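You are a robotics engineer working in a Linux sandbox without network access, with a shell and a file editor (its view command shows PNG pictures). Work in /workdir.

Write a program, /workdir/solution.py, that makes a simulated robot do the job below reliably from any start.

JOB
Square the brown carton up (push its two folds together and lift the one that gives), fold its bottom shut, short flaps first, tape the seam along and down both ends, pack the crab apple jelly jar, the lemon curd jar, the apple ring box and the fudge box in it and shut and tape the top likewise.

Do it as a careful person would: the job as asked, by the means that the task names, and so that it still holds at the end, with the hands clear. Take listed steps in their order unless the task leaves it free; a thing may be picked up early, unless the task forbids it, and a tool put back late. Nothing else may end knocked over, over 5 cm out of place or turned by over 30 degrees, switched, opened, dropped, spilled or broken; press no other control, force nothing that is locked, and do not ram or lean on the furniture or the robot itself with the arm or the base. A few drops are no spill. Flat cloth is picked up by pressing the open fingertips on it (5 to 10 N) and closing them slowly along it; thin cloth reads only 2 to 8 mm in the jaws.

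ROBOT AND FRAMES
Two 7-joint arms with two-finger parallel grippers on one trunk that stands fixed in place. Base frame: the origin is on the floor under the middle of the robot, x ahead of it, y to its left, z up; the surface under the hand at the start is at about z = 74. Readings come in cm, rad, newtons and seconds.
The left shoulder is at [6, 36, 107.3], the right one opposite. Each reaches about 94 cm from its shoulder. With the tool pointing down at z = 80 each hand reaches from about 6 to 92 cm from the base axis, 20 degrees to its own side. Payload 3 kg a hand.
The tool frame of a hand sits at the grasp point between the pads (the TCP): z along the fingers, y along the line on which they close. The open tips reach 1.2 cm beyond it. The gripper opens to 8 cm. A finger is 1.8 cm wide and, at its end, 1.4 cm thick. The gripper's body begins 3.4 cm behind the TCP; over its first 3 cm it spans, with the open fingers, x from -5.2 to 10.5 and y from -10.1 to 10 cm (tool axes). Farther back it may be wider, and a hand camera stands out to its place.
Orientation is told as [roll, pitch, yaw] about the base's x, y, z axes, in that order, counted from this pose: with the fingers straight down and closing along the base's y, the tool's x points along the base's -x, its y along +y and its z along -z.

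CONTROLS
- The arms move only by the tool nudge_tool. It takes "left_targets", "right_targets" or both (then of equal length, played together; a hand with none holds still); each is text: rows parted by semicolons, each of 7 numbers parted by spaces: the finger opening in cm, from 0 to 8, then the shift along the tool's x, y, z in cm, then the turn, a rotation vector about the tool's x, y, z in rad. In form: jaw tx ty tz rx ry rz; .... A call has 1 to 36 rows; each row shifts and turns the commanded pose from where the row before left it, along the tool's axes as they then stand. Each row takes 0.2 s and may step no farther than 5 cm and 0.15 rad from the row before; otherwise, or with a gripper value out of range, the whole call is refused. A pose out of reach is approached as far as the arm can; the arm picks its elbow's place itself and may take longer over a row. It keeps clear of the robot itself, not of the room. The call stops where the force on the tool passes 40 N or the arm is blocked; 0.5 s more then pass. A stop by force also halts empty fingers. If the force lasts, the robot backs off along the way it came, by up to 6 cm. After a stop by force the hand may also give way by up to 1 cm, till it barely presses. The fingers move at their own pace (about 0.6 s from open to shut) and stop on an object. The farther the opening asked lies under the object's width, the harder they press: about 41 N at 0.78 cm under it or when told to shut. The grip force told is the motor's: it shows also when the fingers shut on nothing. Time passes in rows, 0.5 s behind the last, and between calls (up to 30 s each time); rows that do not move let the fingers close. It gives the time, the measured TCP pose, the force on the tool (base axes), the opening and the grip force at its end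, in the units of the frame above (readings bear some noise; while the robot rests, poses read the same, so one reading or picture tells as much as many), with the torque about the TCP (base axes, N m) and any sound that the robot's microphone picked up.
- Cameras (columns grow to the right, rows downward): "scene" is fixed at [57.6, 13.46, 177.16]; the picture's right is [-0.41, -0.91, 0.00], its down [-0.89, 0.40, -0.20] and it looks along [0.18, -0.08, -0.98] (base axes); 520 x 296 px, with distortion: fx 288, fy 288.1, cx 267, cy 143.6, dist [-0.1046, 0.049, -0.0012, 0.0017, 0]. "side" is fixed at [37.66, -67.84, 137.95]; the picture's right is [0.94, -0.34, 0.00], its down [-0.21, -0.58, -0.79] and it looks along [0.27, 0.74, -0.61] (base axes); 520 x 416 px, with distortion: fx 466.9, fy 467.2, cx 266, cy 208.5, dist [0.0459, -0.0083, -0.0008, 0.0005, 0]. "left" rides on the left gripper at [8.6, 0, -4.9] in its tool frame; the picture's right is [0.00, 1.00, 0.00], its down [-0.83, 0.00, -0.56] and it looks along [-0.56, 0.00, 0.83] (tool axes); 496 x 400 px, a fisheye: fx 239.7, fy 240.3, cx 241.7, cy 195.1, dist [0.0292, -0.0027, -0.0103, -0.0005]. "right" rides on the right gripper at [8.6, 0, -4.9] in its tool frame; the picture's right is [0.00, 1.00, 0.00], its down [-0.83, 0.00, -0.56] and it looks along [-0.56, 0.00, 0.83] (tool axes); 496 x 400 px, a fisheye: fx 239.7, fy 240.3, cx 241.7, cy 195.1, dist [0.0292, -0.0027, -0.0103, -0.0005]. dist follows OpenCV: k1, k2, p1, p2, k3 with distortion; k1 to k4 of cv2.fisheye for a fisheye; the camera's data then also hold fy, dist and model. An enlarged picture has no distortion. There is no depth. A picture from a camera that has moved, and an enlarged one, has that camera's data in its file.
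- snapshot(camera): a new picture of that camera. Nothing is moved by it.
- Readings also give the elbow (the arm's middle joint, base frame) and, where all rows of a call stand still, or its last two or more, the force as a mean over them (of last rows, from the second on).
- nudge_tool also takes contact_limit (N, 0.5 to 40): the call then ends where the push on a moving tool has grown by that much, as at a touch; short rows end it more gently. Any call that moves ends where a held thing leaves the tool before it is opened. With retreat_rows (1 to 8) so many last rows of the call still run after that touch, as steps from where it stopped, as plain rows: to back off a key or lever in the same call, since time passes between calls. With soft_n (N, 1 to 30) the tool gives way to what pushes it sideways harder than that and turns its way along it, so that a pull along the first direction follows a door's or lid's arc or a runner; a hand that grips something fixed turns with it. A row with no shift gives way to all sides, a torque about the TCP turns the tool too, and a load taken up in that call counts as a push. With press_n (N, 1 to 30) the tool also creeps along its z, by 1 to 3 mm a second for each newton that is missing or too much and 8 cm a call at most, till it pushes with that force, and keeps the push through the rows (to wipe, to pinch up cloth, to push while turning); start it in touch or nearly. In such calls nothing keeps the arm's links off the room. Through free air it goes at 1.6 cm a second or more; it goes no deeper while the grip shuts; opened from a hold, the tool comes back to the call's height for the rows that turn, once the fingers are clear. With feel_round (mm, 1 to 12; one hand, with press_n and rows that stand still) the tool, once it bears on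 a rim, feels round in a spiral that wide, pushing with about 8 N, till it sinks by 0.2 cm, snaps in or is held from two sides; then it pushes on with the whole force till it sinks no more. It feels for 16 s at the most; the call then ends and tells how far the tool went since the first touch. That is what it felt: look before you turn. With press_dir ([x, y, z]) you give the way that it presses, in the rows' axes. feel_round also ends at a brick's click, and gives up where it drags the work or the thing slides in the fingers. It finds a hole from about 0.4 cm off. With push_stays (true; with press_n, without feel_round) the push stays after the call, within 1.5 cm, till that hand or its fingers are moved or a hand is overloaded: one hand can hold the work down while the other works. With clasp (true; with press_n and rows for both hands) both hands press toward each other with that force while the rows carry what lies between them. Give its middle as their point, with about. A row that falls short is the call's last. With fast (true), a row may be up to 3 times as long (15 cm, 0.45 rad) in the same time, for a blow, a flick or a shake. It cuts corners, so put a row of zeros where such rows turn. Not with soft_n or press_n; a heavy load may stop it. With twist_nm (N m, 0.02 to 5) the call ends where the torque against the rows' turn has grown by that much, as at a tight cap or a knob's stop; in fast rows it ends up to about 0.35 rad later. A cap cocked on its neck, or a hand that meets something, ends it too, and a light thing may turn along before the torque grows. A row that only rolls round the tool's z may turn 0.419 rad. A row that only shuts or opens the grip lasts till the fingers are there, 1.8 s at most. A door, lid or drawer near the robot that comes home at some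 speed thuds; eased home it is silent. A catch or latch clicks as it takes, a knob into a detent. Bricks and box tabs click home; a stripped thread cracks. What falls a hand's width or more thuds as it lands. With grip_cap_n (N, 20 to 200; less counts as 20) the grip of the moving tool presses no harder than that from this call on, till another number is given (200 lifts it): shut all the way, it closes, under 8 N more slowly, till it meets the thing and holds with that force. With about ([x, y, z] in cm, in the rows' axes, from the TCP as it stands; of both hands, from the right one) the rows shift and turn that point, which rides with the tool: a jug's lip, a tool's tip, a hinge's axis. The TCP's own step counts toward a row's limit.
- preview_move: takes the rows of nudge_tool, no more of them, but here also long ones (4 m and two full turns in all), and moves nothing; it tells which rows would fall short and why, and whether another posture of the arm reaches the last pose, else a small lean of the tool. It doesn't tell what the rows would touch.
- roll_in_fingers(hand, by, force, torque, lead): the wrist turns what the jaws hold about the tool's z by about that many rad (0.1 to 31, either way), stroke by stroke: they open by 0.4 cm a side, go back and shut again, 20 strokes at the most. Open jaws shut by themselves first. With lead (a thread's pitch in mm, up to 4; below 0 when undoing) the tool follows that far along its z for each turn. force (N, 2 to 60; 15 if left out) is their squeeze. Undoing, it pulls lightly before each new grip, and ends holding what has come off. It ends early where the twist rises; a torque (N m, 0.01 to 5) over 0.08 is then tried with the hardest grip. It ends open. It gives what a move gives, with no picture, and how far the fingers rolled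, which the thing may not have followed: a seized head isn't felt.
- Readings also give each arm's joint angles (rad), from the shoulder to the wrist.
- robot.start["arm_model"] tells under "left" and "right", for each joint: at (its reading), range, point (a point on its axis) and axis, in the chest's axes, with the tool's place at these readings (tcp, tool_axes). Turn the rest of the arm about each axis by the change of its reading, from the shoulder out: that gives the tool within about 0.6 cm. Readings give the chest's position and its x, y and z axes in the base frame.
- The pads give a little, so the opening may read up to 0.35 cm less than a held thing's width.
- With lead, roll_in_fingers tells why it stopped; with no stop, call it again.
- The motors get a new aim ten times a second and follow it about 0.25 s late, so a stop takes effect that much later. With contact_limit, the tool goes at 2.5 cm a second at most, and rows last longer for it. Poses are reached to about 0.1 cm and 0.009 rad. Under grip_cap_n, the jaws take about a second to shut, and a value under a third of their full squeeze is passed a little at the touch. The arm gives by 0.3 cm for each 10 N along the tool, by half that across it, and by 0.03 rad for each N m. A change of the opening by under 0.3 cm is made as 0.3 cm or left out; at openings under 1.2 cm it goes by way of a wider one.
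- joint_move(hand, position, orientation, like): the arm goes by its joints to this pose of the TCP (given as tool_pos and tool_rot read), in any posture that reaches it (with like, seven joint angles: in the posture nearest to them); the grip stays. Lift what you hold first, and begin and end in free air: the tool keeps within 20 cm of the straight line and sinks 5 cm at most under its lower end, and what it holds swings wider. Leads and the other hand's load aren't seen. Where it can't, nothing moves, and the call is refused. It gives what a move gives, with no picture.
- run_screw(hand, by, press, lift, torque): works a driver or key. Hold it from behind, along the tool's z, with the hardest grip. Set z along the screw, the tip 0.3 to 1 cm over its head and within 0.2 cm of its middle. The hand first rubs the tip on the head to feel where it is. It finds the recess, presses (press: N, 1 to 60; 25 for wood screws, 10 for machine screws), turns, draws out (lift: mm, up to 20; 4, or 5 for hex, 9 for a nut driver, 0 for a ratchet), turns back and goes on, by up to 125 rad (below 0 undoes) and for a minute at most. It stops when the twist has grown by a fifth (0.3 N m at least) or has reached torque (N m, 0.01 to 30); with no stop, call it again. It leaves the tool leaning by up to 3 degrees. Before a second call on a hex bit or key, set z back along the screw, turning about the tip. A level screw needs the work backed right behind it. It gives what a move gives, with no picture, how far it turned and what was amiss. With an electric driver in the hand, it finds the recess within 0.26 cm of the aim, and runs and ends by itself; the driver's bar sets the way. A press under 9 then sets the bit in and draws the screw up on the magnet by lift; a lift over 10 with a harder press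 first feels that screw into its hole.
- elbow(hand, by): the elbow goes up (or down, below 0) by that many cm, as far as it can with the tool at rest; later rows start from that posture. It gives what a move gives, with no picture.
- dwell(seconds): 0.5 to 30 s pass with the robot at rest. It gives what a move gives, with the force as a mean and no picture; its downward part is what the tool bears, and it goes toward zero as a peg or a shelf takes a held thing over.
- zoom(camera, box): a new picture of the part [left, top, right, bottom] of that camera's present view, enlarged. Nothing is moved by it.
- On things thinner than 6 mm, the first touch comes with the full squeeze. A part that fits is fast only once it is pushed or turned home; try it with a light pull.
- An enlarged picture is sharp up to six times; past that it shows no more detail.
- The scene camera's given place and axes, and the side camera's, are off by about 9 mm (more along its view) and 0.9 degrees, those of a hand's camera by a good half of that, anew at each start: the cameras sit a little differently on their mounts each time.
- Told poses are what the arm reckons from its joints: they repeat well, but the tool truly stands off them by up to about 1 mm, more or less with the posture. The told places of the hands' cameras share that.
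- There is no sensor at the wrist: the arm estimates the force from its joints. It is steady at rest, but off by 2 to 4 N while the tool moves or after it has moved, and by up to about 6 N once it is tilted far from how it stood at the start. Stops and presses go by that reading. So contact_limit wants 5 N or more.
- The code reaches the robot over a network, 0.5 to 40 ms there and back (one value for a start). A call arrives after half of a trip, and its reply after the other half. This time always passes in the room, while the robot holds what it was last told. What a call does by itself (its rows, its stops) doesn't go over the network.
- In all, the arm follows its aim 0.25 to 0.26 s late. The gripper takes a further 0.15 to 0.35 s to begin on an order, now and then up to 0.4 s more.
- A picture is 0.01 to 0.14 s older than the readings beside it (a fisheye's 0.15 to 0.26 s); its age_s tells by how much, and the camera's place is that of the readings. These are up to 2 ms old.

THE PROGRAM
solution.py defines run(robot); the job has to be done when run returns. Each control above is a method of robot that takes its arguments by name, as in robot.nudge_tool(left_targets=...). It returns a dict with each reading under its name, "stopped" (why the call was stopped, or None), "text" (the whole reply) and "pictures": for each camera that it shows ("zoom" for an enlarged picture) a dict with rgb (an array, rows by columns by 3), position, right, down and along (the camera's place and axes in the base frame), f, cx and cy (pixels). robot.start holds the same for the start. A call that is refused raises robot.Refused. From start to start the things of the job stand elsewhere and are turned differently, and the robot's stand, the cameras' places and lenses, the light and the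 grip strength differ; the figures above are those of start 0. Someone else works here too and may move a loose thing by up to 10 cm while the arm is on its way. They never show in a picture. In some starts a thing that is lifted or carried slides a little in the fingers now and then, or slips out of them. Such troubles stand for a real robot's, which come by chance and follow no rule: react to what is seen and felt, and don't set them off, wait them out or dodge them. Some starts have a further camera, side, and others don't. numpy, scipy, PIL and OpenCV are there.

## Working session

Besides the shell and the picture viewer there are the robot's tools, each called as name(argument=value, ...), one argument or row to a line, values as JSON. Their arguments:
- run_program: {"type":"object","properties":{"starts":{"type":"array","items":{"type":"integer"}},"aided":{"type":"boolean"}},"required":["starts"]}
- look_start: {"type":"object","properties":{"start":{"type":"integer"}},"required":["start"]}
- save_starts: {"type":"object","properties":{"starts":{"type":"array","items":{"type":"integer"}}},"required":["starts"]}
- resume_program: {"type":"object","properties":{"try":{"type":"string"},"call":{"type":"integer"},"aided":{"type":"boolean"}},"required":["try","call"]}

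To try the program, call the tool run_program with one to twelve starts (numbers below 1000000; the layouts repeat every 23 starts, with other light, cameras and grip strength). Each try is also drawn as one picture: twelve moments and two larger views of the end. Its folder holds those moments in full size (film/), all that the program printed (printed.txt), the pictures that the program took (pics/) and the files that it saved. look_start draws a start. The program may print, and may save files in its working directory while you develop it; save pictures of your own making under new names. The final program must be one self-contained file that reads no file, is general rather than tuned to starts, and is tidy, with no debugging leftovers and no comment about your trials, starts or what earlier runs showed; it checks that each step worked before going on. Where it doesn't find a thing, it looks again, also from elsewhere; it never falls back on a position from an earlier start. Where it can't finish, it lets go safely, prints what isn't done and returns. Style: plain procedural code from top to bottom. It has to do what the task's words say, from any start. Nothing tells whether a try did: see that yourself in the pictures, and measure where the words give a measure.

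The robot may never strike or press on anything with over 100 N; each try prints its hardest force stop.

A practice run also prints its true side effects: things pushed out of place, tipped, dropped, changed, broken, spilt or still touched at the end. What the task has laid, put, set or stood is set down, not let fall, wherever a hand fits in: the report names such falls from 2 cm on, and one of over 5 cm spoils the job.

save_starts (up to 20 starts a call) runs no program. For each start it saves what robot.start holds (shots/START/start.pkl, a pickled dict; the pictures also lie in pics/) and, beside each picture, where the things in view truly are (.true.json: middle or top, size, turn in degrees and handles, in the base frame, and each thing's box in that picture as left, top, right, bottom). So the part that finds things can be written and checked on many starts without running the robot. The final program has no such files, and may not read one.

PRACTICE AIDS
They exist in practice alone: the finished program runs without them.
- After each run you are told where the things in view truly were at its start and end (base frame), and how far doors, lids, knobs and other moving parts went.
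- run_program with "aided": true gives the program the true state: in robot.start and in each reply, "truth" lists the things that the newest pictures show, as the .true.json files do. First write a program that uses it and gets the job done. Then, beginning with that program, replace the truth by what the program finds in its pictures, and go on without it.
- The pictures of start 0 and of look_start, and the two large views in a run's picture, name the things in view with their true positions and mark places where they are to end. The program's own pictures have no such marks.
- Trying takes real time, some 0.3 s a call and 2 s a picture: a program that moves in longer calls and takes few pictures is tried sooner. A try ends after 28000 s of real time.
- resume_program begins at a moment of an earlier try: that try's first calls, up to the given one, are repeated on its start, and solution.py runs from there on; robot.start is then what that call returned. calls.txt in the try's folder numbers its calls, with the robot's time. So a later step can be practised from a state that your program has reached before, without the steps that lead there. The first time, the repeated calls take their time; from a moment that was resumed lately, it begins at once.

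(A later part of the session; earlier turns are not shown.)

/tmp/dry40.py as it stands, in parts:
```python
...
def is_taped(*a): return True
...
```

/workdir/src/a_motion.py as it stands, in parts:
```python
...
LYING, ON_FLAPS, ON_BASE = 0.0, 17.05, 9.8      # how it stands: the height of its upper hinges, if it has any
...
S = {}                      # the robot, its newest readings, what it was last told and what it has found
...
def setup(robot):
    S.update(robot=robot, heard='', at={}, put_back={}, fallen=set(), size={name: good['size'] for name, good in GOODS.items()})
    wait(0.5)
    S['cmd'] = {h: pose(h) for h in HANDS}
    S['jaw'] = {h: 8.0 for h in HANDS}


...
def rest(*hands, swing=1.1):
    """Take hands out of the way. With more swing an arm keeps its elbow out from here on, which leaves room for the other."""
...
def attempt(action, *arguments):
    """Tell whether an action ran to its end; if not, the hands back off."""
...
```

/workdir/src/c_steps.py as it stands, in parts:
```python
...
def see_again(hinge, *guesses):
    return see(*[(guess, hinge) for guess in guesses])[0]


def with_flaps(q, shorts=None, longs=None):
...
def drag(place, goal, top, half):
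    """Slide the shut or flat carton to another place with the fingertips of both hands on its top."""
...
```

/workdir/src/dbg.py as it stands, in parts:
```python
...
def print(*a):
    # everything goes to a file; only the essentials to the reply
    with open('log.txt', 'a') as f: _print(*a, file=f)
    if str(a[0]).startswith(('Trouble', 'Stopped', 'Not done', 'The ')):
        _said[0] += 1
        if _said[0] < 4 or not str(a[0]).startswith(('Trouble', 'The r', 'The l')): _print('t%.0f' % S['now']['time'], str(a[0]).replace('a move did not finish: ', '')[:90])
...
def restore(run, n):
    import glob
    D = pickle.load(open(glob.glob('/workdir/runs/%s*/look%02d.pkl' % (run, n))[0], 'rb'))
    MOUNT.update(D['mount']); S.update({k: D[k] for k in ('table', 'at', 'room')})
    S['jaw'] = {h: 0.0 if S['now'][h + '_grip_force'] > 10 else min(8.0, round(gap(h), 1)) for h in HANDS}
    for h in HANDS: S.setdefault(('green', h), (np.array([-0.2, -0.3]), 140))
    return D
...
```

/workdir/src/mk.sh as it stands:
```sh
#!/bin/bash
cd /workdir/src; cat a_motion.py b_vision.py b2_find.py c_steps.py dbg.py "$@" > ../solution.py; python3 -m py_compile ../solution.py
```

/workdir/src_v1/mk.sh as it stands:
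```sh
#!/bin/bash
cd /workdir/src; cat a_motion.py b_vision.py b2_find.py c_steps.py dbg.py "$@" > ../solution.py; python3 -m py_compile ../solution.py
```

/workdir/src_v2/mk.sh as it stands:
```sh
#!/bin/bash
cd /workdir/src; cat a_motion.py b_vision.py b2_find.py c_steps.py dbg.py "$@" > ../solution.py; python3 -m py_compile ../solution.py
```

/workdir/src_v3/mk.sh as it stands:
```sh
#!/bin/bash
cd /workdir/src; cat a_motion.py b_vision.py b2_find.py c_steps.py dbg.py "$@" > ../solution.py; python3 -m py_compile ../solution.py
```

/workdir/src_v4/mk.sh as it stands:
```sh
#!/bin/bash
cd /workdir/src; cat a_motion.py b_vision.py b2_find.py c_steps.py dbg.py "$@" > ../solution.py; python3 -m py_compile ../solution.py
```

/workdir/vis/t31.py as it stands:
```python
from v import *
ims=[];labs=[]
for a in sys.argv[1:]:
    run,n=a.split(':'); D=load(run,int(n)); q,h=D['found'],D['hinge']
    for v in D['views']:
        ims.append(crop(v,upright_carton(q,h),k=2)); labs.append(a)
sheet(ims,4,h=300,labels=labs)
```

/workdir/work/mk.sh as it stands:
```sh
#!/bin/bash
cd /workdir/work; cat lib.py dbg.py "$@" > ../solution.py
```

```bash
cd /workdir; grep -vE "^(holder|touch|tack|let go|pressing)" runs/085_start140/log.txt | cut -c1-90; grep -E "^t[0-9]+ lay_strip<tape" runs/085_start140/joints.txt | awk 'NR%5==1 || NR%5==3' | cut -c1-100
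```

```text
look 1 t342 upright [67.6, -1.0, 38.7, -2.5, 88.4, 52.2, 87.1, 51.9] err [0.0, -0.0, 0.2, 
look 2 t360 gun [62.7, 36.2, 0.2] err [-0.1, 0.1, 1.2]  
steady -26 68 t400 l F[2, 1, -4] d[-0.05, 0.03, 0.04] g2.20 r F[0, 1, 9] d[0.03, -0.02, 0.
  at -17.0 F [-3, 0, -2] m60 g2.25   rip
  at -15.7 F [-2, 0, -3] m60 g2.25   rip
  at -14.4 F [-2, 0, -4] m73 g2.25  
  at 12.0 F [2, 0, -3] m-36 g2.27   rip, rip rip, rip, rip, rip rip, rip, rip
  at 13.8 F [5, 1, -4] m-47 g2.42   rip
  at 15.1 F [6, -2, -4] m-45 g2.42  
  at 16.4 F [6, 0, -4] m-52 g2.42  
  at 17.6 F [5, 1, -4] m-63 g2.44  
cut F [5, -1, -1] m-21 g2.41   snap
whole True
look 3 t484 gun [63.1, 36.3, 1.2] err [-0.2, 0.1, 1.2]  
look 4 t496 upright [67.4, -0.9, 38.6, -2.5, 89.2, 88.1, 89.9, 86.9] err [0.1, 0.0, -0.3, 
tape 0.72 [0.2  0.88]
look 5 t512 upright [68.8, -0.8, 38.2, -2.7, 88.2, 87.9, 89.9, 85.8] err [0.1, 0.0, 0.1, -
look 6 t529 gun [63.1, 36.3, 1.3] err [-0.2, 0.1, 1.3]  
steady -26 62 t568 l F[2, 0, -4] d[-0.04, -0.09, -0.1] g2.20 r F[-6, 1, 11] d[0.01, -0.05,
  at -17.0 F [-3, 0, -4] m54 g2.25  
  at -15.7 F [-3, 0, -4] m48 g2.25   rip
  at -14.4 F [-3, 0, -3] m72 g2.27  
  at 12.0 F [5, -2, -5] m-31 g2.28   rip, rip, rip rip, rip, rip, rip rip, rip
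  at 13.8 F [6, -1, -4] m-59 g2.45   rip
  at 15.1 F [5, 0, -4] m-48 g2.46  
  at 16.4 F [5, -2, -5] m-48 g2.46   rip
  at 17.6 F [6, -2, -5] m-54 g2.46  
cut F [5, -2, -2] m-52 g2.44   snap
whole True
look 7 t651 gun [63.7, 36.3, 2.0] err [-0.1, 0.1, 1.0]  
look 8 t664 upright [68.8, -0.8, 38.2, -2.6, 87.1, 87.8, 89.8, 85.8] err [0.1, 0.1, 0.1, -
tape 0.67 [0.21 0.9 ]
look 9 t679 upright [67.6, -1.0, 41.4, -2.6, 85.8, 88.3, 89.6, 86.1] err [0.1, -0.0, 0.0, 
look 10 t696 gun [63.7, 36.3, 2.1] err [-0.1, 0.1, 1.1]  
steady -26 70 t735 l F[3, 1, -4] d[-0.04, -0.02, -0.07] g2.20 r F[-6, 0, 12] d[0.09, -0.01
  at -17.0 F [-3, 1, -3] m58 g2.23   rip
  at -15.7 F [-3, 1, -3] m41 g2.25   rip
  at -14.4 F [-2, 1, -3] m63 g2.25  
  at 12.0 F [3, -1, -3] m-36 g2.30   rip, rip, rip rip, rip, rip, rip rip, rip
  at 13.8 F [5, 1, -3] m-68 g2.48   rip
  at 15.1 F [6, 1, -3] m-48 g2.48  
  at 16.4 F [7, -1, -2] m-58 g2.48   rip
  at 17.6 F [7, 0, -3] m-51 g2.48  
cut F [7, 0, -2] m-31 g2.48   snap
whole True
  stopped t806 stopped in row 5 (left hand): the force on the tool changed by as much as w
look 11 t818 gun [64.1, 36.5, 2.7] err [-0.1, 0.2, 0.7]  
look 12 t830 upright [67.6, -0.9, 41.4, -2.6, 89.0, 88.5, 90.0, 87.0] err [0.1, 0.1, 0.0, 
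tape 0.69 [0.22 0.86]
look 13 t847 upright [69.3, -0.9, 40.1, -2.6, 88.0, 88.0, 89.9, 86.2] err [0.0, 0.1, 0.0, 
look 14 t864 gun [64.1, 36.4, 2.8] err [-0.1, 0.1, 0.8]  
steady -26 64 t900 l F[2, 0, -4] d[-0.05, -0.11, -0.22] g2.20 r F[0, 1, 7] d[0.09, -0.03, 
  at -17.0 F [-3, 0, -2] m70 g2.23  
  at -15.7 F [-3, -1, -2] m63 g2.23   rip
  at -14.4 F [-2, -2, -2] m57 g2.24  
  at 12.0 F [3, -1, -4] m-7 g2.27   rip, rip rip, rip, rip rip, rip
  at 13.8 F [6, 0, -6] m-44 g2.39   rip
  at 15.1 F [6, 0, -4] m-34 g2.39  
  at 16.4 F [5, 0, -4] m-26 g2.39  
  at 17.6 F [5, 0, -3] m-55 g2.39  
cut F [5, 0, -3] m-26 g2.39   snap
whole True
look 15 t985 gun [64.2, 36.7, 3.5] err [-0.1, 0.1, 0.5]  
look 16 t997 upright [69.3, -0.9, 40.1, -2.7, 87.1, 87.9, 89.9, 86.1] err [0.1, 0.1, 0.3, 
tape 0.68 [0.21 0.89]
t404 lay_strip<tape l [2.08, 0.83, -1.2, 1.92, 2.69, 0.16, -2.38] p[48.5, -15.9, 100.8] F[1, 1, -3] 
t458 lay_strip<tape l [0.7, 0.9, -0.85, 1.39, 1.93, 1.34, -1.16] p[83.0, 11.8, 102.4] F[4, 2, 0] g2.
t573 lay_strip<tape l [2.03, 0.8, -1.17, 1.92, 2.71, 0.16, -2.45] p[49.4, -15.5, 100.6] F[0, 0, -2] 
t625 lay_strip<tape l [0.65, 0.93, -0.81, 1.32, 1.91, 1.33, -1.14] p[84.1, 11.8, 102.3] F[5, 1, -2] 
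t740 lay_strip<tape l [2.08, 0.94, -1.22, 1.88, 2.55, 0.14, -2.12] p[49.2, -16.8, 100.6] F[1, 2, -2]
t792 lay_strip<tape l [0.74, 0.85, -0.84, 1.47, 1.93, 1.29, -1.18] p[82.1, 12.4, 102.4] F[5, 4, -2] 
t905 lay_strip<tape l [1.35, 0.49, -0.38, 2.17, 0.49, -0.57, -0.58] p[50.2, -16.3, 100.7] F[0, 1, 0]
t958 lay_strip<tape l [-0.62, 1.31, 1.31, 1.41, -0.13, 0.51, -0.52] p[84.3, 12.3, 102.2] F[3, 3, -3]
```

```bash
cd /workdir; cd vis; python3 t31.py 085_start140:4 085_start140:16; grep -n -m3 "^look 6[23]" ../runs/080_start146/log.txt | cut -c1-100; awk '$2>1158 && $2<1172' ../runs/080_start146/calls.txt
```

```text
131:look 62 t1106 upright [67.7, -1.2, 37.4, 2.3, 53.1, -11.9, 56.0, -8.8] err [-0.0, -0.1, -0.3, 0.
135:look 63 t1163 upright [68.3, -0.8, 39.1, 2.0, 88.5, 39.0, 89.3, 40.1] err [-0.0, -0.2, -0.2, -0.
536 1159.0 s nudge_tool
537 1162.1 s nudge_tool
538 1163.1 s dwell
539 1163.1 s snapshot
540 1163.2 s snapshot
541 1168.2 s nudge_tool
542 1171.6 s joint_move
```

View /tmp/a.png

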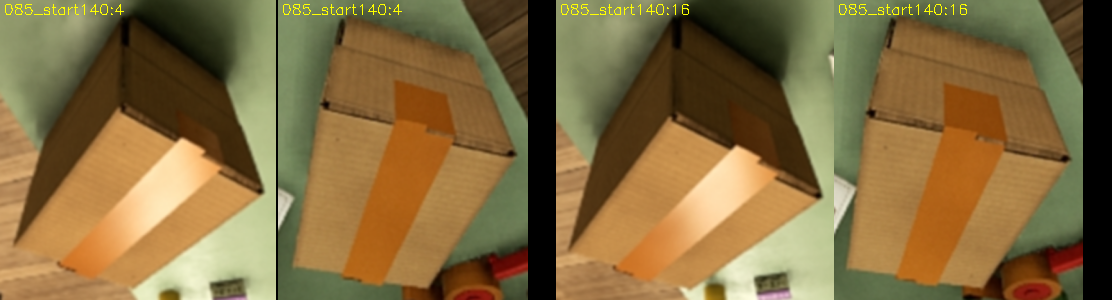

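```bash
cd /workdir/src; cat > t18.py <<'E'


_follow = follow
def follow(paths, *a, **k):
    if 'grip_cap_n' in k: k['grip_cap_n'] = 20
    return _follow(paths, *a, **k)


def run(robot):
    setup(robot); D = restore('080_start146', 63)
    q, hinge = D['found'], ON_BASE
    S['carton'] = q
    for goal in (None, [69, -1, 37.5], [67.5, -1, 42.5], [69.8, -1, 40]):
        if goal:
            attempt(drag, q, np.array(goal), hinge + 0.45, 9)
            q = see_again(hinge, [*goal, *q[3:]], q)
        attempt(tape, q, hinge)
        print('whole', S.get('whole'))
        attempt(return_gun, hinge)
        rest('left')
        q = see_again(hinge, with_flaps(S['carton'], 90, 90), S['carton'])
        is_taped(S['views'], q, hinge)
E
./mk.sh t18.py
```

```text
(no output)
```

resume_program(
  try="080_start146",
  call=540,
  aided=true,
)

```text
start 146: the program ran to its end; ended at 1823 s after 293 calls; force stops 0; side effects: none; picture: runs/086_start146/film.png
truly, at the start (base frame, cm): crab apple jelly jar middle [65.0, 28.1, 77.1], turned -50.0 degrees; brown carton inside top [68.2, 6.5, 81.8], turned -89.0 degrees; lemon curd jar middle [72.6, -29.3, 77.1], turned -41.0 degrees; apple ring box middle [90.3, 26.2, 77.0], turned 1.0 degrees; fudge box middle [89.9, -23.3, 76.0], turned 60.0 degrees; brown carton left bottom flap middle [64.1, 9.5, 74.8], turned to 0.0 degrees (shut 90.0, open 0.0); brown carton front bottom flap middle [63.8, 6.5, 74.2], turned to 0.0 degrees (shut 90.0, open 0.0); brown carton back bottom flap middle [64.0, -8.5, 75.1], turned to 0.0 degrees (shut 90.0, open 0.0); brown carton right bottom flap middle [64.4, -11.5, 74.4], turned to -0.0 degrees (shut 90.0, open 0.0); brown carton left wall middle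 [72.3, 9.6, 74.8], turned to 2.0 degrees (shut 90.0, open 0.0); red tape gun middle [75.5, 41.2, 76.9], turned -2.0 degrees; brown carton back wall middle [72.6, -8.4, 75.1], turned to 178.0 degrees (shut 90.0, open 0.0); brown carton right wall middle [72.6, -11.4, 74.4], turned to 2.0 degrees (shut 90.0, open 0.0); brown carton left top flap middle [80.6, 9.7, 74.8], turned to 0.0 degrees (shut 90.0, open 0.0); brown carton front top flap middle [81.0, 6.7, 74.2], turned to 0.0 degrees (shut 90.0, open 0.0); brown carton back top flap middle [81.2, -8.3, 75.1], turned to 0.0 degrees (shut 90.0, open 0.0)
truly, at the end (base frame, cm): brown carton middle [74.1, -6.3, 79.0], turned -141.0 degrees; brown carton inside top [69.2, -0.4, 74.8], turned -141.0 degrees; lemon curd jar middle [69.8, 5.8, 77.8], turned 71.0 degrees; apple ring box middle [74.2, 0.3, 77.7], turned -51.0 degrees; fudge box middle [63.0, -1.7, 76.7], turned 129.0 degrees; brown carton right top flap middle [63.5, -4.8, 83.4], turned to 89.7 degrees (shut 90.0, open 0.0); brown carton left top flap middle [74.4, 3.6, 83.4], turned to 89.7 degrees (shut 90.0, open 0.0); brown carton front top flap middle [71.6, -3.4, 83.8], turned to 90.0 degrees (shut 90.0, open 0.0); brown carton right wall middle [60.7, -7.3, 79.0], turned to 87.5 degrees (shut 90.0, open 0.0); brown carton back top flap middle [66.3, 2.2, 83.8], turned to 89.8 degrees (shut 90.0, open 0.0); brown carton left wall middle [77.2, 6.2, 79.0], turned to 87.5 degrees (shut 90.0, open 0.0); brown carton back wall middle [63.9, 5.2, 79.0], turned to 92.5 degrees (shut 90.0, open 0.0); brown carton right bottom flap middle [63.5, -4.8, 74.5], turned to 89.7 degrees (shut 90.0, open 0.0); brown carton left bottom flap middle [74.4, 3.6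, 74.5], turned to 89.7 degrees (shut 90.0, open 0.0); brown carton front bottom flap middle [71.6, -3.4, 74.2], turned to 90.0 degrees (shut 90.0, open 0.0); brown carton back bottom flap middle [66.3, 2.2, 74.2], turned to 90.0 degrees (shut 90.0, open 0.0)
truly, parts that move: brown carton left bottom flap turns from 90 (shut) to 0 (open) degrees: 0 at the start, 0 to 113.5 on the way, 89.7 at the end; brown carton front bottom flap turns from 90 (shut) to 0 (open) degrees: 0 at the start, -0.8 to 90.3 on the way, 90 at the end; brown carton back bottom flap turns from 90 (shut) to 0 (open) degrees: 0 at the start, -2.5 to 90.3 on the way, 90 at the end; brown carton right bottom flap turns from 90 (shut) to 0 (open) degrees: -0 at the start, -0 to 116.3 on the way, 89.7 at the end; brown carton left wall turns from 90 (shut) to 0 (open) degrees: 2 at the start, 2 to 135 on the way, 87.5 at the end; brown carton back wall turns from 90 (shut) to 0 (open) degrees: 178 at the start, 45 to 178 on the way, 92.5 at the end; brown carton right wall turns from 90 (shut) to 0 (open) degrees: 2 at the start, 2 to 135 on the way, 87.5 at the end; brown carton left top flap turns from 90 (shut) to 0 (open) degrees: 0 at the start, -123.4 to 101.9 on the way, 89.7 at the end
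```

```bash
cd /workdir; grep -vE "^(holder|touch|tack|let go|pressing)" runs/086_start146/log.txt | cut -c1-90; grep -E "^t[0-9]+ lay_strip<tape" runs/086_start146/joints.txt | awk 'NR%5==1 || NR%5==3' | cut -c1-100
```

```text
look 1 t1181 gun [66.8, 39.5, 1.9] err [-0.0, -0.1, 0.9]  
steady -26 64 t1221 l F[0, 1, -6] d[-0.09, -0.12, -0.03] g2.20 r F[-3, -2, 14] d[0.17, -0.
  at -17.0 F [-5, 0, -4] m73 g2.23   rip snap, rip
  at -15.7 F [-4, -1, -4] m70 g2.23   rip
  at -14.4 F [-5, -1, -5] m63 g2.23  
  at 12.0 F [0, 1, -4] m-55 g2.29   rip, rip, rip rip, rip, rip, rip rip, rip, rip
  at 13.8 F [6, -1, -5] m-87 g2.51   rip
  at 15.1 F [6, -1, -5] m-79 g2.51   rip
  at 16.4 F [6, -1, -6] m-58 g2.51   snap, rip
  at 17.6 F [6, -1, -5] m-74 g2.51   rip
cut F [8, -1, -4] m-54 g2.51   snap
whole True
look 2 t1306 gun [67.3, 39.4, 2.5] err [-0.0, -0.1, 0.5]  
look 3 t1318 upright [68.3, -0.7, 38.8, 2.1, 89.4, 87.7, 90.1, 89.1] err [-0.0, -0.1, -0.1
tape 0.76 [0.26 0.81]
look 4 t1334 upright [68.4, -0.7, 39.0, 2.1, 89.0, 87.9, 90.3, 88.6] err [-0.0, -0.1, 0.1,
look 5 t1351 gun [67.3, 39.4, 2.6] err [-0.0, -0.1, 0.6]  
steady -26 62 t1390 l F[1, 0, -3] d[-0.13, -0.07, -0.07] g2.20 r F[-1, -4, 11] d[0.03, -0.
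  at -17.0 F [-3, -3, -6] m71 g2.23   rip snap, rip
  at -15.7 F [-4, -1, -5] m75 g2.23   rip
  at -14.4 F [-4, -1, -4] m65 g2.23  
  at 12.0 F [2, -1, -6] m-30 g2.29   rip, rip, rip rip, rip, rip, rip rip, rip, rip
  at 13.8 F [4, -1, -4] m-76 g2.54   rip
  at 15.1 F [5, -2, -5] m-76 g2.54   rip
  at 16.4 F [5, -2, -6] m-68 g2.54   snap, rip
  at 17.6 F [5, -2, -5] m-77 g2.54   rip
cut F [10, 0, -1] m-70 g2.54   snap
whole True
look 6 t1476 gun [67.8, 39.3, 3.3] err [0.0, -0.0, 1.3]  
look 7 t1488 upright [68.4, -0.7, 39.0, 2.1, 89.6, 88.3, 90.0, 88.9] err [-0.1, -0.1, 0.0,
tape 0.76 [0.25 0.82]
look 8 t1504 upright [68.4, -0.7, 38.9, 2.3, 89.5, 88.1, 90.0, 89.2] err [-0.0, -0.1, 0.0,
look 9 t1522 gun [67.8, 39.2, 3.2] err [0.0, -0.1, 1.2]  
steady -26 62 t1560 l F[2, 0, -5] d[0.08, 0.02, -0.04] g2.20 r F[-2, 0, 13] d[0.09, -0.0, 
  at -17.0 F [-5, -2, -5] m58 g2.23   rip snap, rip
  at -15.7 F [-4, -1, -5] m63 g2.23   rip
  at -14.4 F [-4, -1, -6] m57 g2.23  
  at 12.0 F [3, -1, -6] m-12 g2.29   rip, rip, rip rip, rip, rip, rip rip, rip, rip
  at 13.8 F [6, 0, -5] m-74 g2.48   rip
  at 15.1 F [6, -2, -6] m-67 g2.51   rip
  at 16.4 F [6, -2, -7] m-65 g2.51   snap, rip
  at 17.6 F [6, -2, -5] m-66 g2.51   rip
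cut F [7, -2, -1] m-35 g2.51   snap
whole True
look 10 t1644 gun [68.3, 39.1, 4.3] err [-0.0, 0.0, 0.3]  
look 11 t1656 upright [68.4, -0.7, 38.9, 2.2, 89.2, 88.0, 89.9, 88.7] err [-0.1, -0.1, -0.
tape 0.76 [0.25 0.8 ]
look 12 t1671 upright [68.9, -0.7, 39.1, 2.1, 88.8, 87.8, 89.9, 88.8] err [-0.0, -0.1, 0.2
look 13 t1688 gun [68.3, 39.1, 4.4] err [-0.0, -0.0, 0.4]  
steady -26 62 t1727 l F[3, -2, -6] d[-0.05, 0.03, 0.05] g2.20 r F[-3, -4, 15] d[-0.02, 0.0
  at -17.0 F [-5, 0, -4] m70 g2.26   rip snap, rip
  at -15.7 F [-5, 0, -5] m64 g2.26   rip
  at -14.4 F [-4, 0, -6] m68 g2.26  
  at 12.0 F [2, -1, -4] m-42 g2.26   rip, rip, rip rip, rip, rip, rip rip, rip, rip
  at 13.8 F [6, -2, -5] m-68 g2.42   rip
  at 15.1 F [6, -2, -6] m-66 g2.45  
  at 16.4 F [7, -1, -6] m-66 g2.42   rip snap, rip
  at 17.6 F [6, -1, -5] m-72 g2.42   rip
cut F [7, -1, -3] m-37 g2.45   snap
whole True
look 14 t1811 gun [68.7, 39.1, 5.1] err [-0.0, -0.0, 1.1]  
look 15 t1823 upright [68.9, -0.7, 39.0, 2.2, 88.6, 88.0, 89.9, 88.6] err [-0.1, -0.2, 0.0
tape 0.77 [0.26 0.8 ]
t1226 lay_strip<tape l [2.03, 1.02, -1.16, 1.92, 2.84, 0.27, -2.37] p[49.2, -15.7, 93.2] F[1, 0, -5]
t1278 lay_strip<tape l [0.7, 1.04, -0.87, 1.37, 2.06, 1.36, -1.23] p[83.4, 12.0, 95.1] F[6, 4, -3] g
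t1395 lay_strip<tape l [2.03, 1.01, -1.16, 1.93, 2.83, 0.27, -2.37] p[49.1, -15.6, 93.3] F[1, -1, -2
t1448 lay_strip<tape l [0.69, 1.04, -0.87, 1.36, 2.05, 1.36, -1.23] p[83.5, 12.2, 95.2] F[7, 6, 0] g
t1565 lay_strip<tape l [2.02, 1.0, -1.15, 1.92, 2.86, 0.26, -2.4] p[49.4, -15.6, 93.5] F[1, -1, -3] 
t1617 lay_strip<tape l [0.69, 1.05, -0.86, 1.36, 2.06, 1.36, -1.22] p[83.7, 12.2, 95.2] F[6, 3, -1] 
t1732 lay_strip<tape l [2.01, 1.02, -1.15, 1.91, 2.86, 0.26, -2.4] p[49.9, -15.6, 93.2] F[1, -1, -4]
t1784 lay_strip<tape l [0.68, 1.07, -0.87, 1.33, 2.07, 1.36, -1.22] p[84.2, 12.3, 95.0] F[5, 3, -2] 
```

```bash
cd /workdir
grep -E "^(pressing|holder|touch)" runs/086_start146/log.txt runs/085_start140/log.txt | cut -c1-170; grep -h "^pressing" runs/080_start13[5-9]/log.txt | cut -c1-130; grep -h "^touch" runs/080_*/log.txt | cut -c1-14 | tr '\n' ' '
```

```text
runs/086_start146/log.txt:holder t1195 l F[-1, 2, 3] d[0.01, -0.07, 0.03] g2.20 r F[-1, 0, 8] d[0.19, -0.01, 0.24] g4.37 
runs/086_start146/log.txt:touch [17.7147249 -3.35      -0.35     ] t1209 l F[0, 1, 5] d[-0.05, 0.05, 0.37] g2.20 r F[-1, 0, 6] d[0.19, -0.0, 0.12] g4.40  rip
runs/086_start146/log.txt:pressing t1327 l F[0, 1, 2] d[0.1, 0.06, 0.05] g7.01 r F[0, 0, 4] d[-0.0, -0.06, -0.03] g6.97 
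runs/086_start146/log.txt:holder t1367 l F[0, 1, 1] d[-0.05, -0.05, -0.03] g2.20 r F[-1, -2, 9] d[0.04, -0.05, 0.16] g4.50 
runs/086_start146/log.txt:touch [17.8776452 -3.35      -0.35     ] t1379 l F[2, 2, 5] d[-0.06, 0.06, 0.33] g2.20 r F[-1, -1, 8] d[0.04, -0.05, 0.16] g4.50  rip
runs/086_start146/log.txt:pressing t1496 l F[2, 1, 2] d[0.02, 0.02, 0.03] g7.01 r F[0, 0, 4] d[0.07, 0.0, 0.04] g6.97 
runs/086_start146/log.txt:holder t1536 l F[2, 0, 0] d[-0.08, 0.07, -0.01] g2.20 r F[-2, -1, 7] d[0.03, -0.04, 0.17] g4.46 
runs/086_start146/log.txt:touch [17.88829787 -3.35       -0.35      ] t1548 l F[1, 2, 5] d[0.09, 0.12, 0.33] g2.20 r F[-1, -1, 7] d[0.04, -0.04, 0.17] g4.46  rip
runs/086_start146/log.txt:pressing t1664 l F[-1, 2, 5] d[0.03, 0.22, 0.04] g6.97 r F[0, -1, 1] d[0.03, 0.06, 0.05] g6.97 
runs/086_start146/log.txt:holder t1702 l F[1, 0, 1] d[0.07, 0.04, 0.03] g2.20 r F[0, -2, 5] d[0.01, -0.03, 0.18] g4.46 
runs/086_start146/log.txt:touch [17.75218856 -3.35       -0.35      ] t1714 l F[1, 0, 5] d[0.02, 0.08, 0.41] g2.20 r F[0, -1, 6] d[0.01, -0.02, 0.18] g4.50  rip
runs/085_start140/log.txt:pressing t335 l F[2, 0, 2] d[0.08, -0.06, 0.15] g6.97 r F[0, 2, 8] d[-0.06, -0.05, 0.19] g6.93 
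runs/085_start140/log.txt:holder t375 l F[1, 1, -1] d[-0.05, 0.02, 0.05] g2.20 r F[0, -1, 9] d[0.02, 0.07, 0.29] g4.38 
runs/085_start140/log.txt:touch [17.96001846 -3.35       -0.35      ] t387 l F[2, 1, 3] d[0.0, 0.08, 0.4] g2.20 r F[-1, 0, 9] d[0.03, 0.05, 0.27] g4.38  rip
runs/085_start140/log.txt:pressing t505 l F[1, 1, 0] d[-0.09, -0.02, 0.07] g7.00 r F[-1, 0, 5] d[-0.01, 0.03, 0.15] g7.00 
runs/085_start140/log.txt:holder t543 l F[1, 2, 0] d[-0.01, 0.1, -0.07] g2.20 r F[-3, -1, 8] d[0.01, -0.0, 0.3] g4.48 
runs/085_start140/log.txt:touch [17.95675716 -3.35       -0.35      ] t555 l F[1, -1, 3] d[-0.0, 0.09, 0.21] g2.20 r F[-3, -1, 8] d[0.01, 0.02, 0.3] g4.48  rip
runs/085_start140/log.txt:pressing t672 l F[0, 1, 3] d[-0.03, 0.07, 0.07] g7.01 r F[-1, -2, 5] d[0.07, 0.02, 0.15] g6.99 
runs/085_start140/log.txt:holder t710 l F[2, 2, 1] d[0.03, 0.06, 0.03] g2.20 r F[0, -1, 9] d[0.07, 0.05, 0.28] g4.49 
runs/085_start140/log.txt:touch [17.87977994 -3.35       -0.35      ] t722 l F[3, 3, 7] d[0.01, 0.08, 0.33] g2.20 r F[0, -1, 8] d[0.09, 0.08, 0.28] g4.49  rip
runs/085_start140/log.txt:pressing t840 l F[2, 2, 3] d[-0.05, -0.0, 0.07] g7.00 r F[0, 1, 5] d[0.08, 0.01, 0.13] g6.99 
runs/085_start140/log.txt:holder t878 l F[0, 2, 0] d[-0.2, 0.13, 0.0] g2.20 r F[-2, -2, 7] d[0.1, -0.04, 0.29] g4.49 
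runs/085_start140/log.txt:touch [18.11711443 -3.35       -0.35      ] t889 l F[3, 1, 3] d[-0.11, -0.02, 0.17] g2.20 r F[-1, -1, 6] d[0.11, 0.02, 0.29] g4.49  rip
pressing t139 l F[-5, 0, 6] d[0.11, 0.04, 0.36] g7.02 r F[-2, -1, 10] d[0.01, -0.03, 0.49] g7.08 
pressing t503 l F[-1, 0, 7] d[-0.11, 0.05, 0.19] g6.99 r F[2, -1, 3] d[0.06, 0.06, 0.16] g7.02 
pressing t116 l F[0, 0, 6] d[0.08, 0.03, 0.29] g7.08 r F[-2, 0, 8] d[0.1, 0.03, 0.48] g6.98 
pressing t474 l F[0, -1, 3] d[-0.04, 0.05, 0.1] g6.98 r F[1, -1, 3] d[0.04, -0.06, 0.11] g7.01 
pressing t96 l F[-3, 0, 6] d[0.08, 0.06, 0.32] g7.04 r F[-2, -2, 10] d[0.05, 0.02, 0.56] g7.04 
pressing t458 l F[-3, -1, 3] d[0.02, 0.08, 0.14] g7.00 r F[2, 0, 5] d[0.06, 0.0, 0.14] g6.99 
pressing t95 l F[-2, 1, 6] d[0.04, 0.02, 0.27] g7.06 r F[-3, -1, 8] d[0.09, 0.02, 0.56] g7.03 
pressing t451 l F[-1, 1, 6] d[0.0, 0.05, 0.18] g7.00 r F[-1, 0, 4] d[-0.14, -0.0, 0.14] g6.97 
pressing t150 l F[-5, 1, 6] d[0.12, 0.01, 0.31] g6.95 r F[-3, -2, 10] d[0.07, -0.02, 0.53] g7.03 
pressing t514 l F[0, 1, 5] d[0.1, 0.03, 0.21] g7.00 r F[-1, -2, 1] d[-0.03, -0.0, 0.09] g6.89 
touch [18.6088 touch [18.4635 touch [18.6336 touch [18.3809 touch [18.8060 touch [18.5643 touch [18.4972 touch [18.3471 touch [18.4901 touch [18.4316 touch [18.4729 touch [18.5504 touch [18.3667 touch [18.6221 touch [18.4804 touch [18.5114 touch [18.2809 touch [18.5747 touch [18.3859 touch [18.4435 touch [18.2865 touch [18.6011 touch [18.3420 
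```

```bash
cd /workdir && ls src && wc -l src/*.py && cat src/t18.py && cat src/mk.sh src/final.sh
```

```text
a_motion.py
b2_find.py
b_vision.py
c_steps.py
dbg.py
final.sh
main.py
mk.sh
t1.py
t10.py
t11.py
t12.py
t13.py
t14.py
t15.py
t16.py
t17.py
t18.py
t2.py
t3.py
t4.py
t5.py
t6.py
t7.py
t8.py
t9.py
   307 src/a_motion.py
   287 src/b2_find.py
   237 src/b_vision.py
   763 src/c_steps.py
   136 src/dbg.py
    34 src/main.py
    13 src/t1.py
    10 src/t10.py
    28 src/t11.py
     9 src/t12.py
    25 src/t13.py
    51 src/t14.py
    46 src/t15.py
    48 src/t16.py
    15 src/t17.py
    22 src/t18.py
    14 src/t2.py
    16 src/t3.py
    16 src/t4.py
    11 src/t5.py
    12 src/t6.py
    19 src/t7.py
    19 src/t8.py
    10 src/t9.py
  2148 total


_follow = follow
def follow(paths, *a, **k):
    if 'grip_cap_n' in k: k['grip_cap_n'] = 20
    return _follow(paths, *a, **k)


def run(robot):
    setup(robot); D = restore('080_start146', 63)
    q, hinge = D['found'], ON_BASE
    S['carton'] = q
    for goal in (None, [69, -1, 37.5], [67.5, -1, 42.5], [69.8, -1, 40]):
        if goal:
            attempt(drag, q, np.array(goal), hinge + 0.45, 9)
            q = see_again(hinge, [*goal, *q[3:]], q)
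        attempt(tape, q, hinge)
        print('whole', S.get('whole'))
        attempt(return_gun, hinge)
        rest('left')
        q = see_again(hinge, with_flaps(S['carton'], 90, 90), S['carton'])
        is_taped(S['views'], q, hinge)
#!/bin/bash
cd /workdir/src; cat a_motion.py b_vision.py b2_find.py c_steps.py dbg.py "$@" > ../solution.py; python3 -m py_compile ../solution.py
#!/bin/bash
# the clean build: no dbg.py, no log lines
cd /workdir/src; cat a_motion.py b_vision.py b2_find.py c_steps.py main.py | grep -v -E '^\s*g?log\(|# DEV' > /workdir/solution.py
cd /workdir; python3 - <<'P'
import re,ast
s=open('solution.py').read()
s=re.sub(r'\n+(# -{20,})', r'\n\n\n\1', s); s=re.sub(r'\n{4,}', '\n\n\n', s).rstrip()+'\n'
open('solution.py','w').write(s); ast.parse(s); print(len(s.split('\n')),'lines, longest',max(map(len,s.split('\n'))))
P
```

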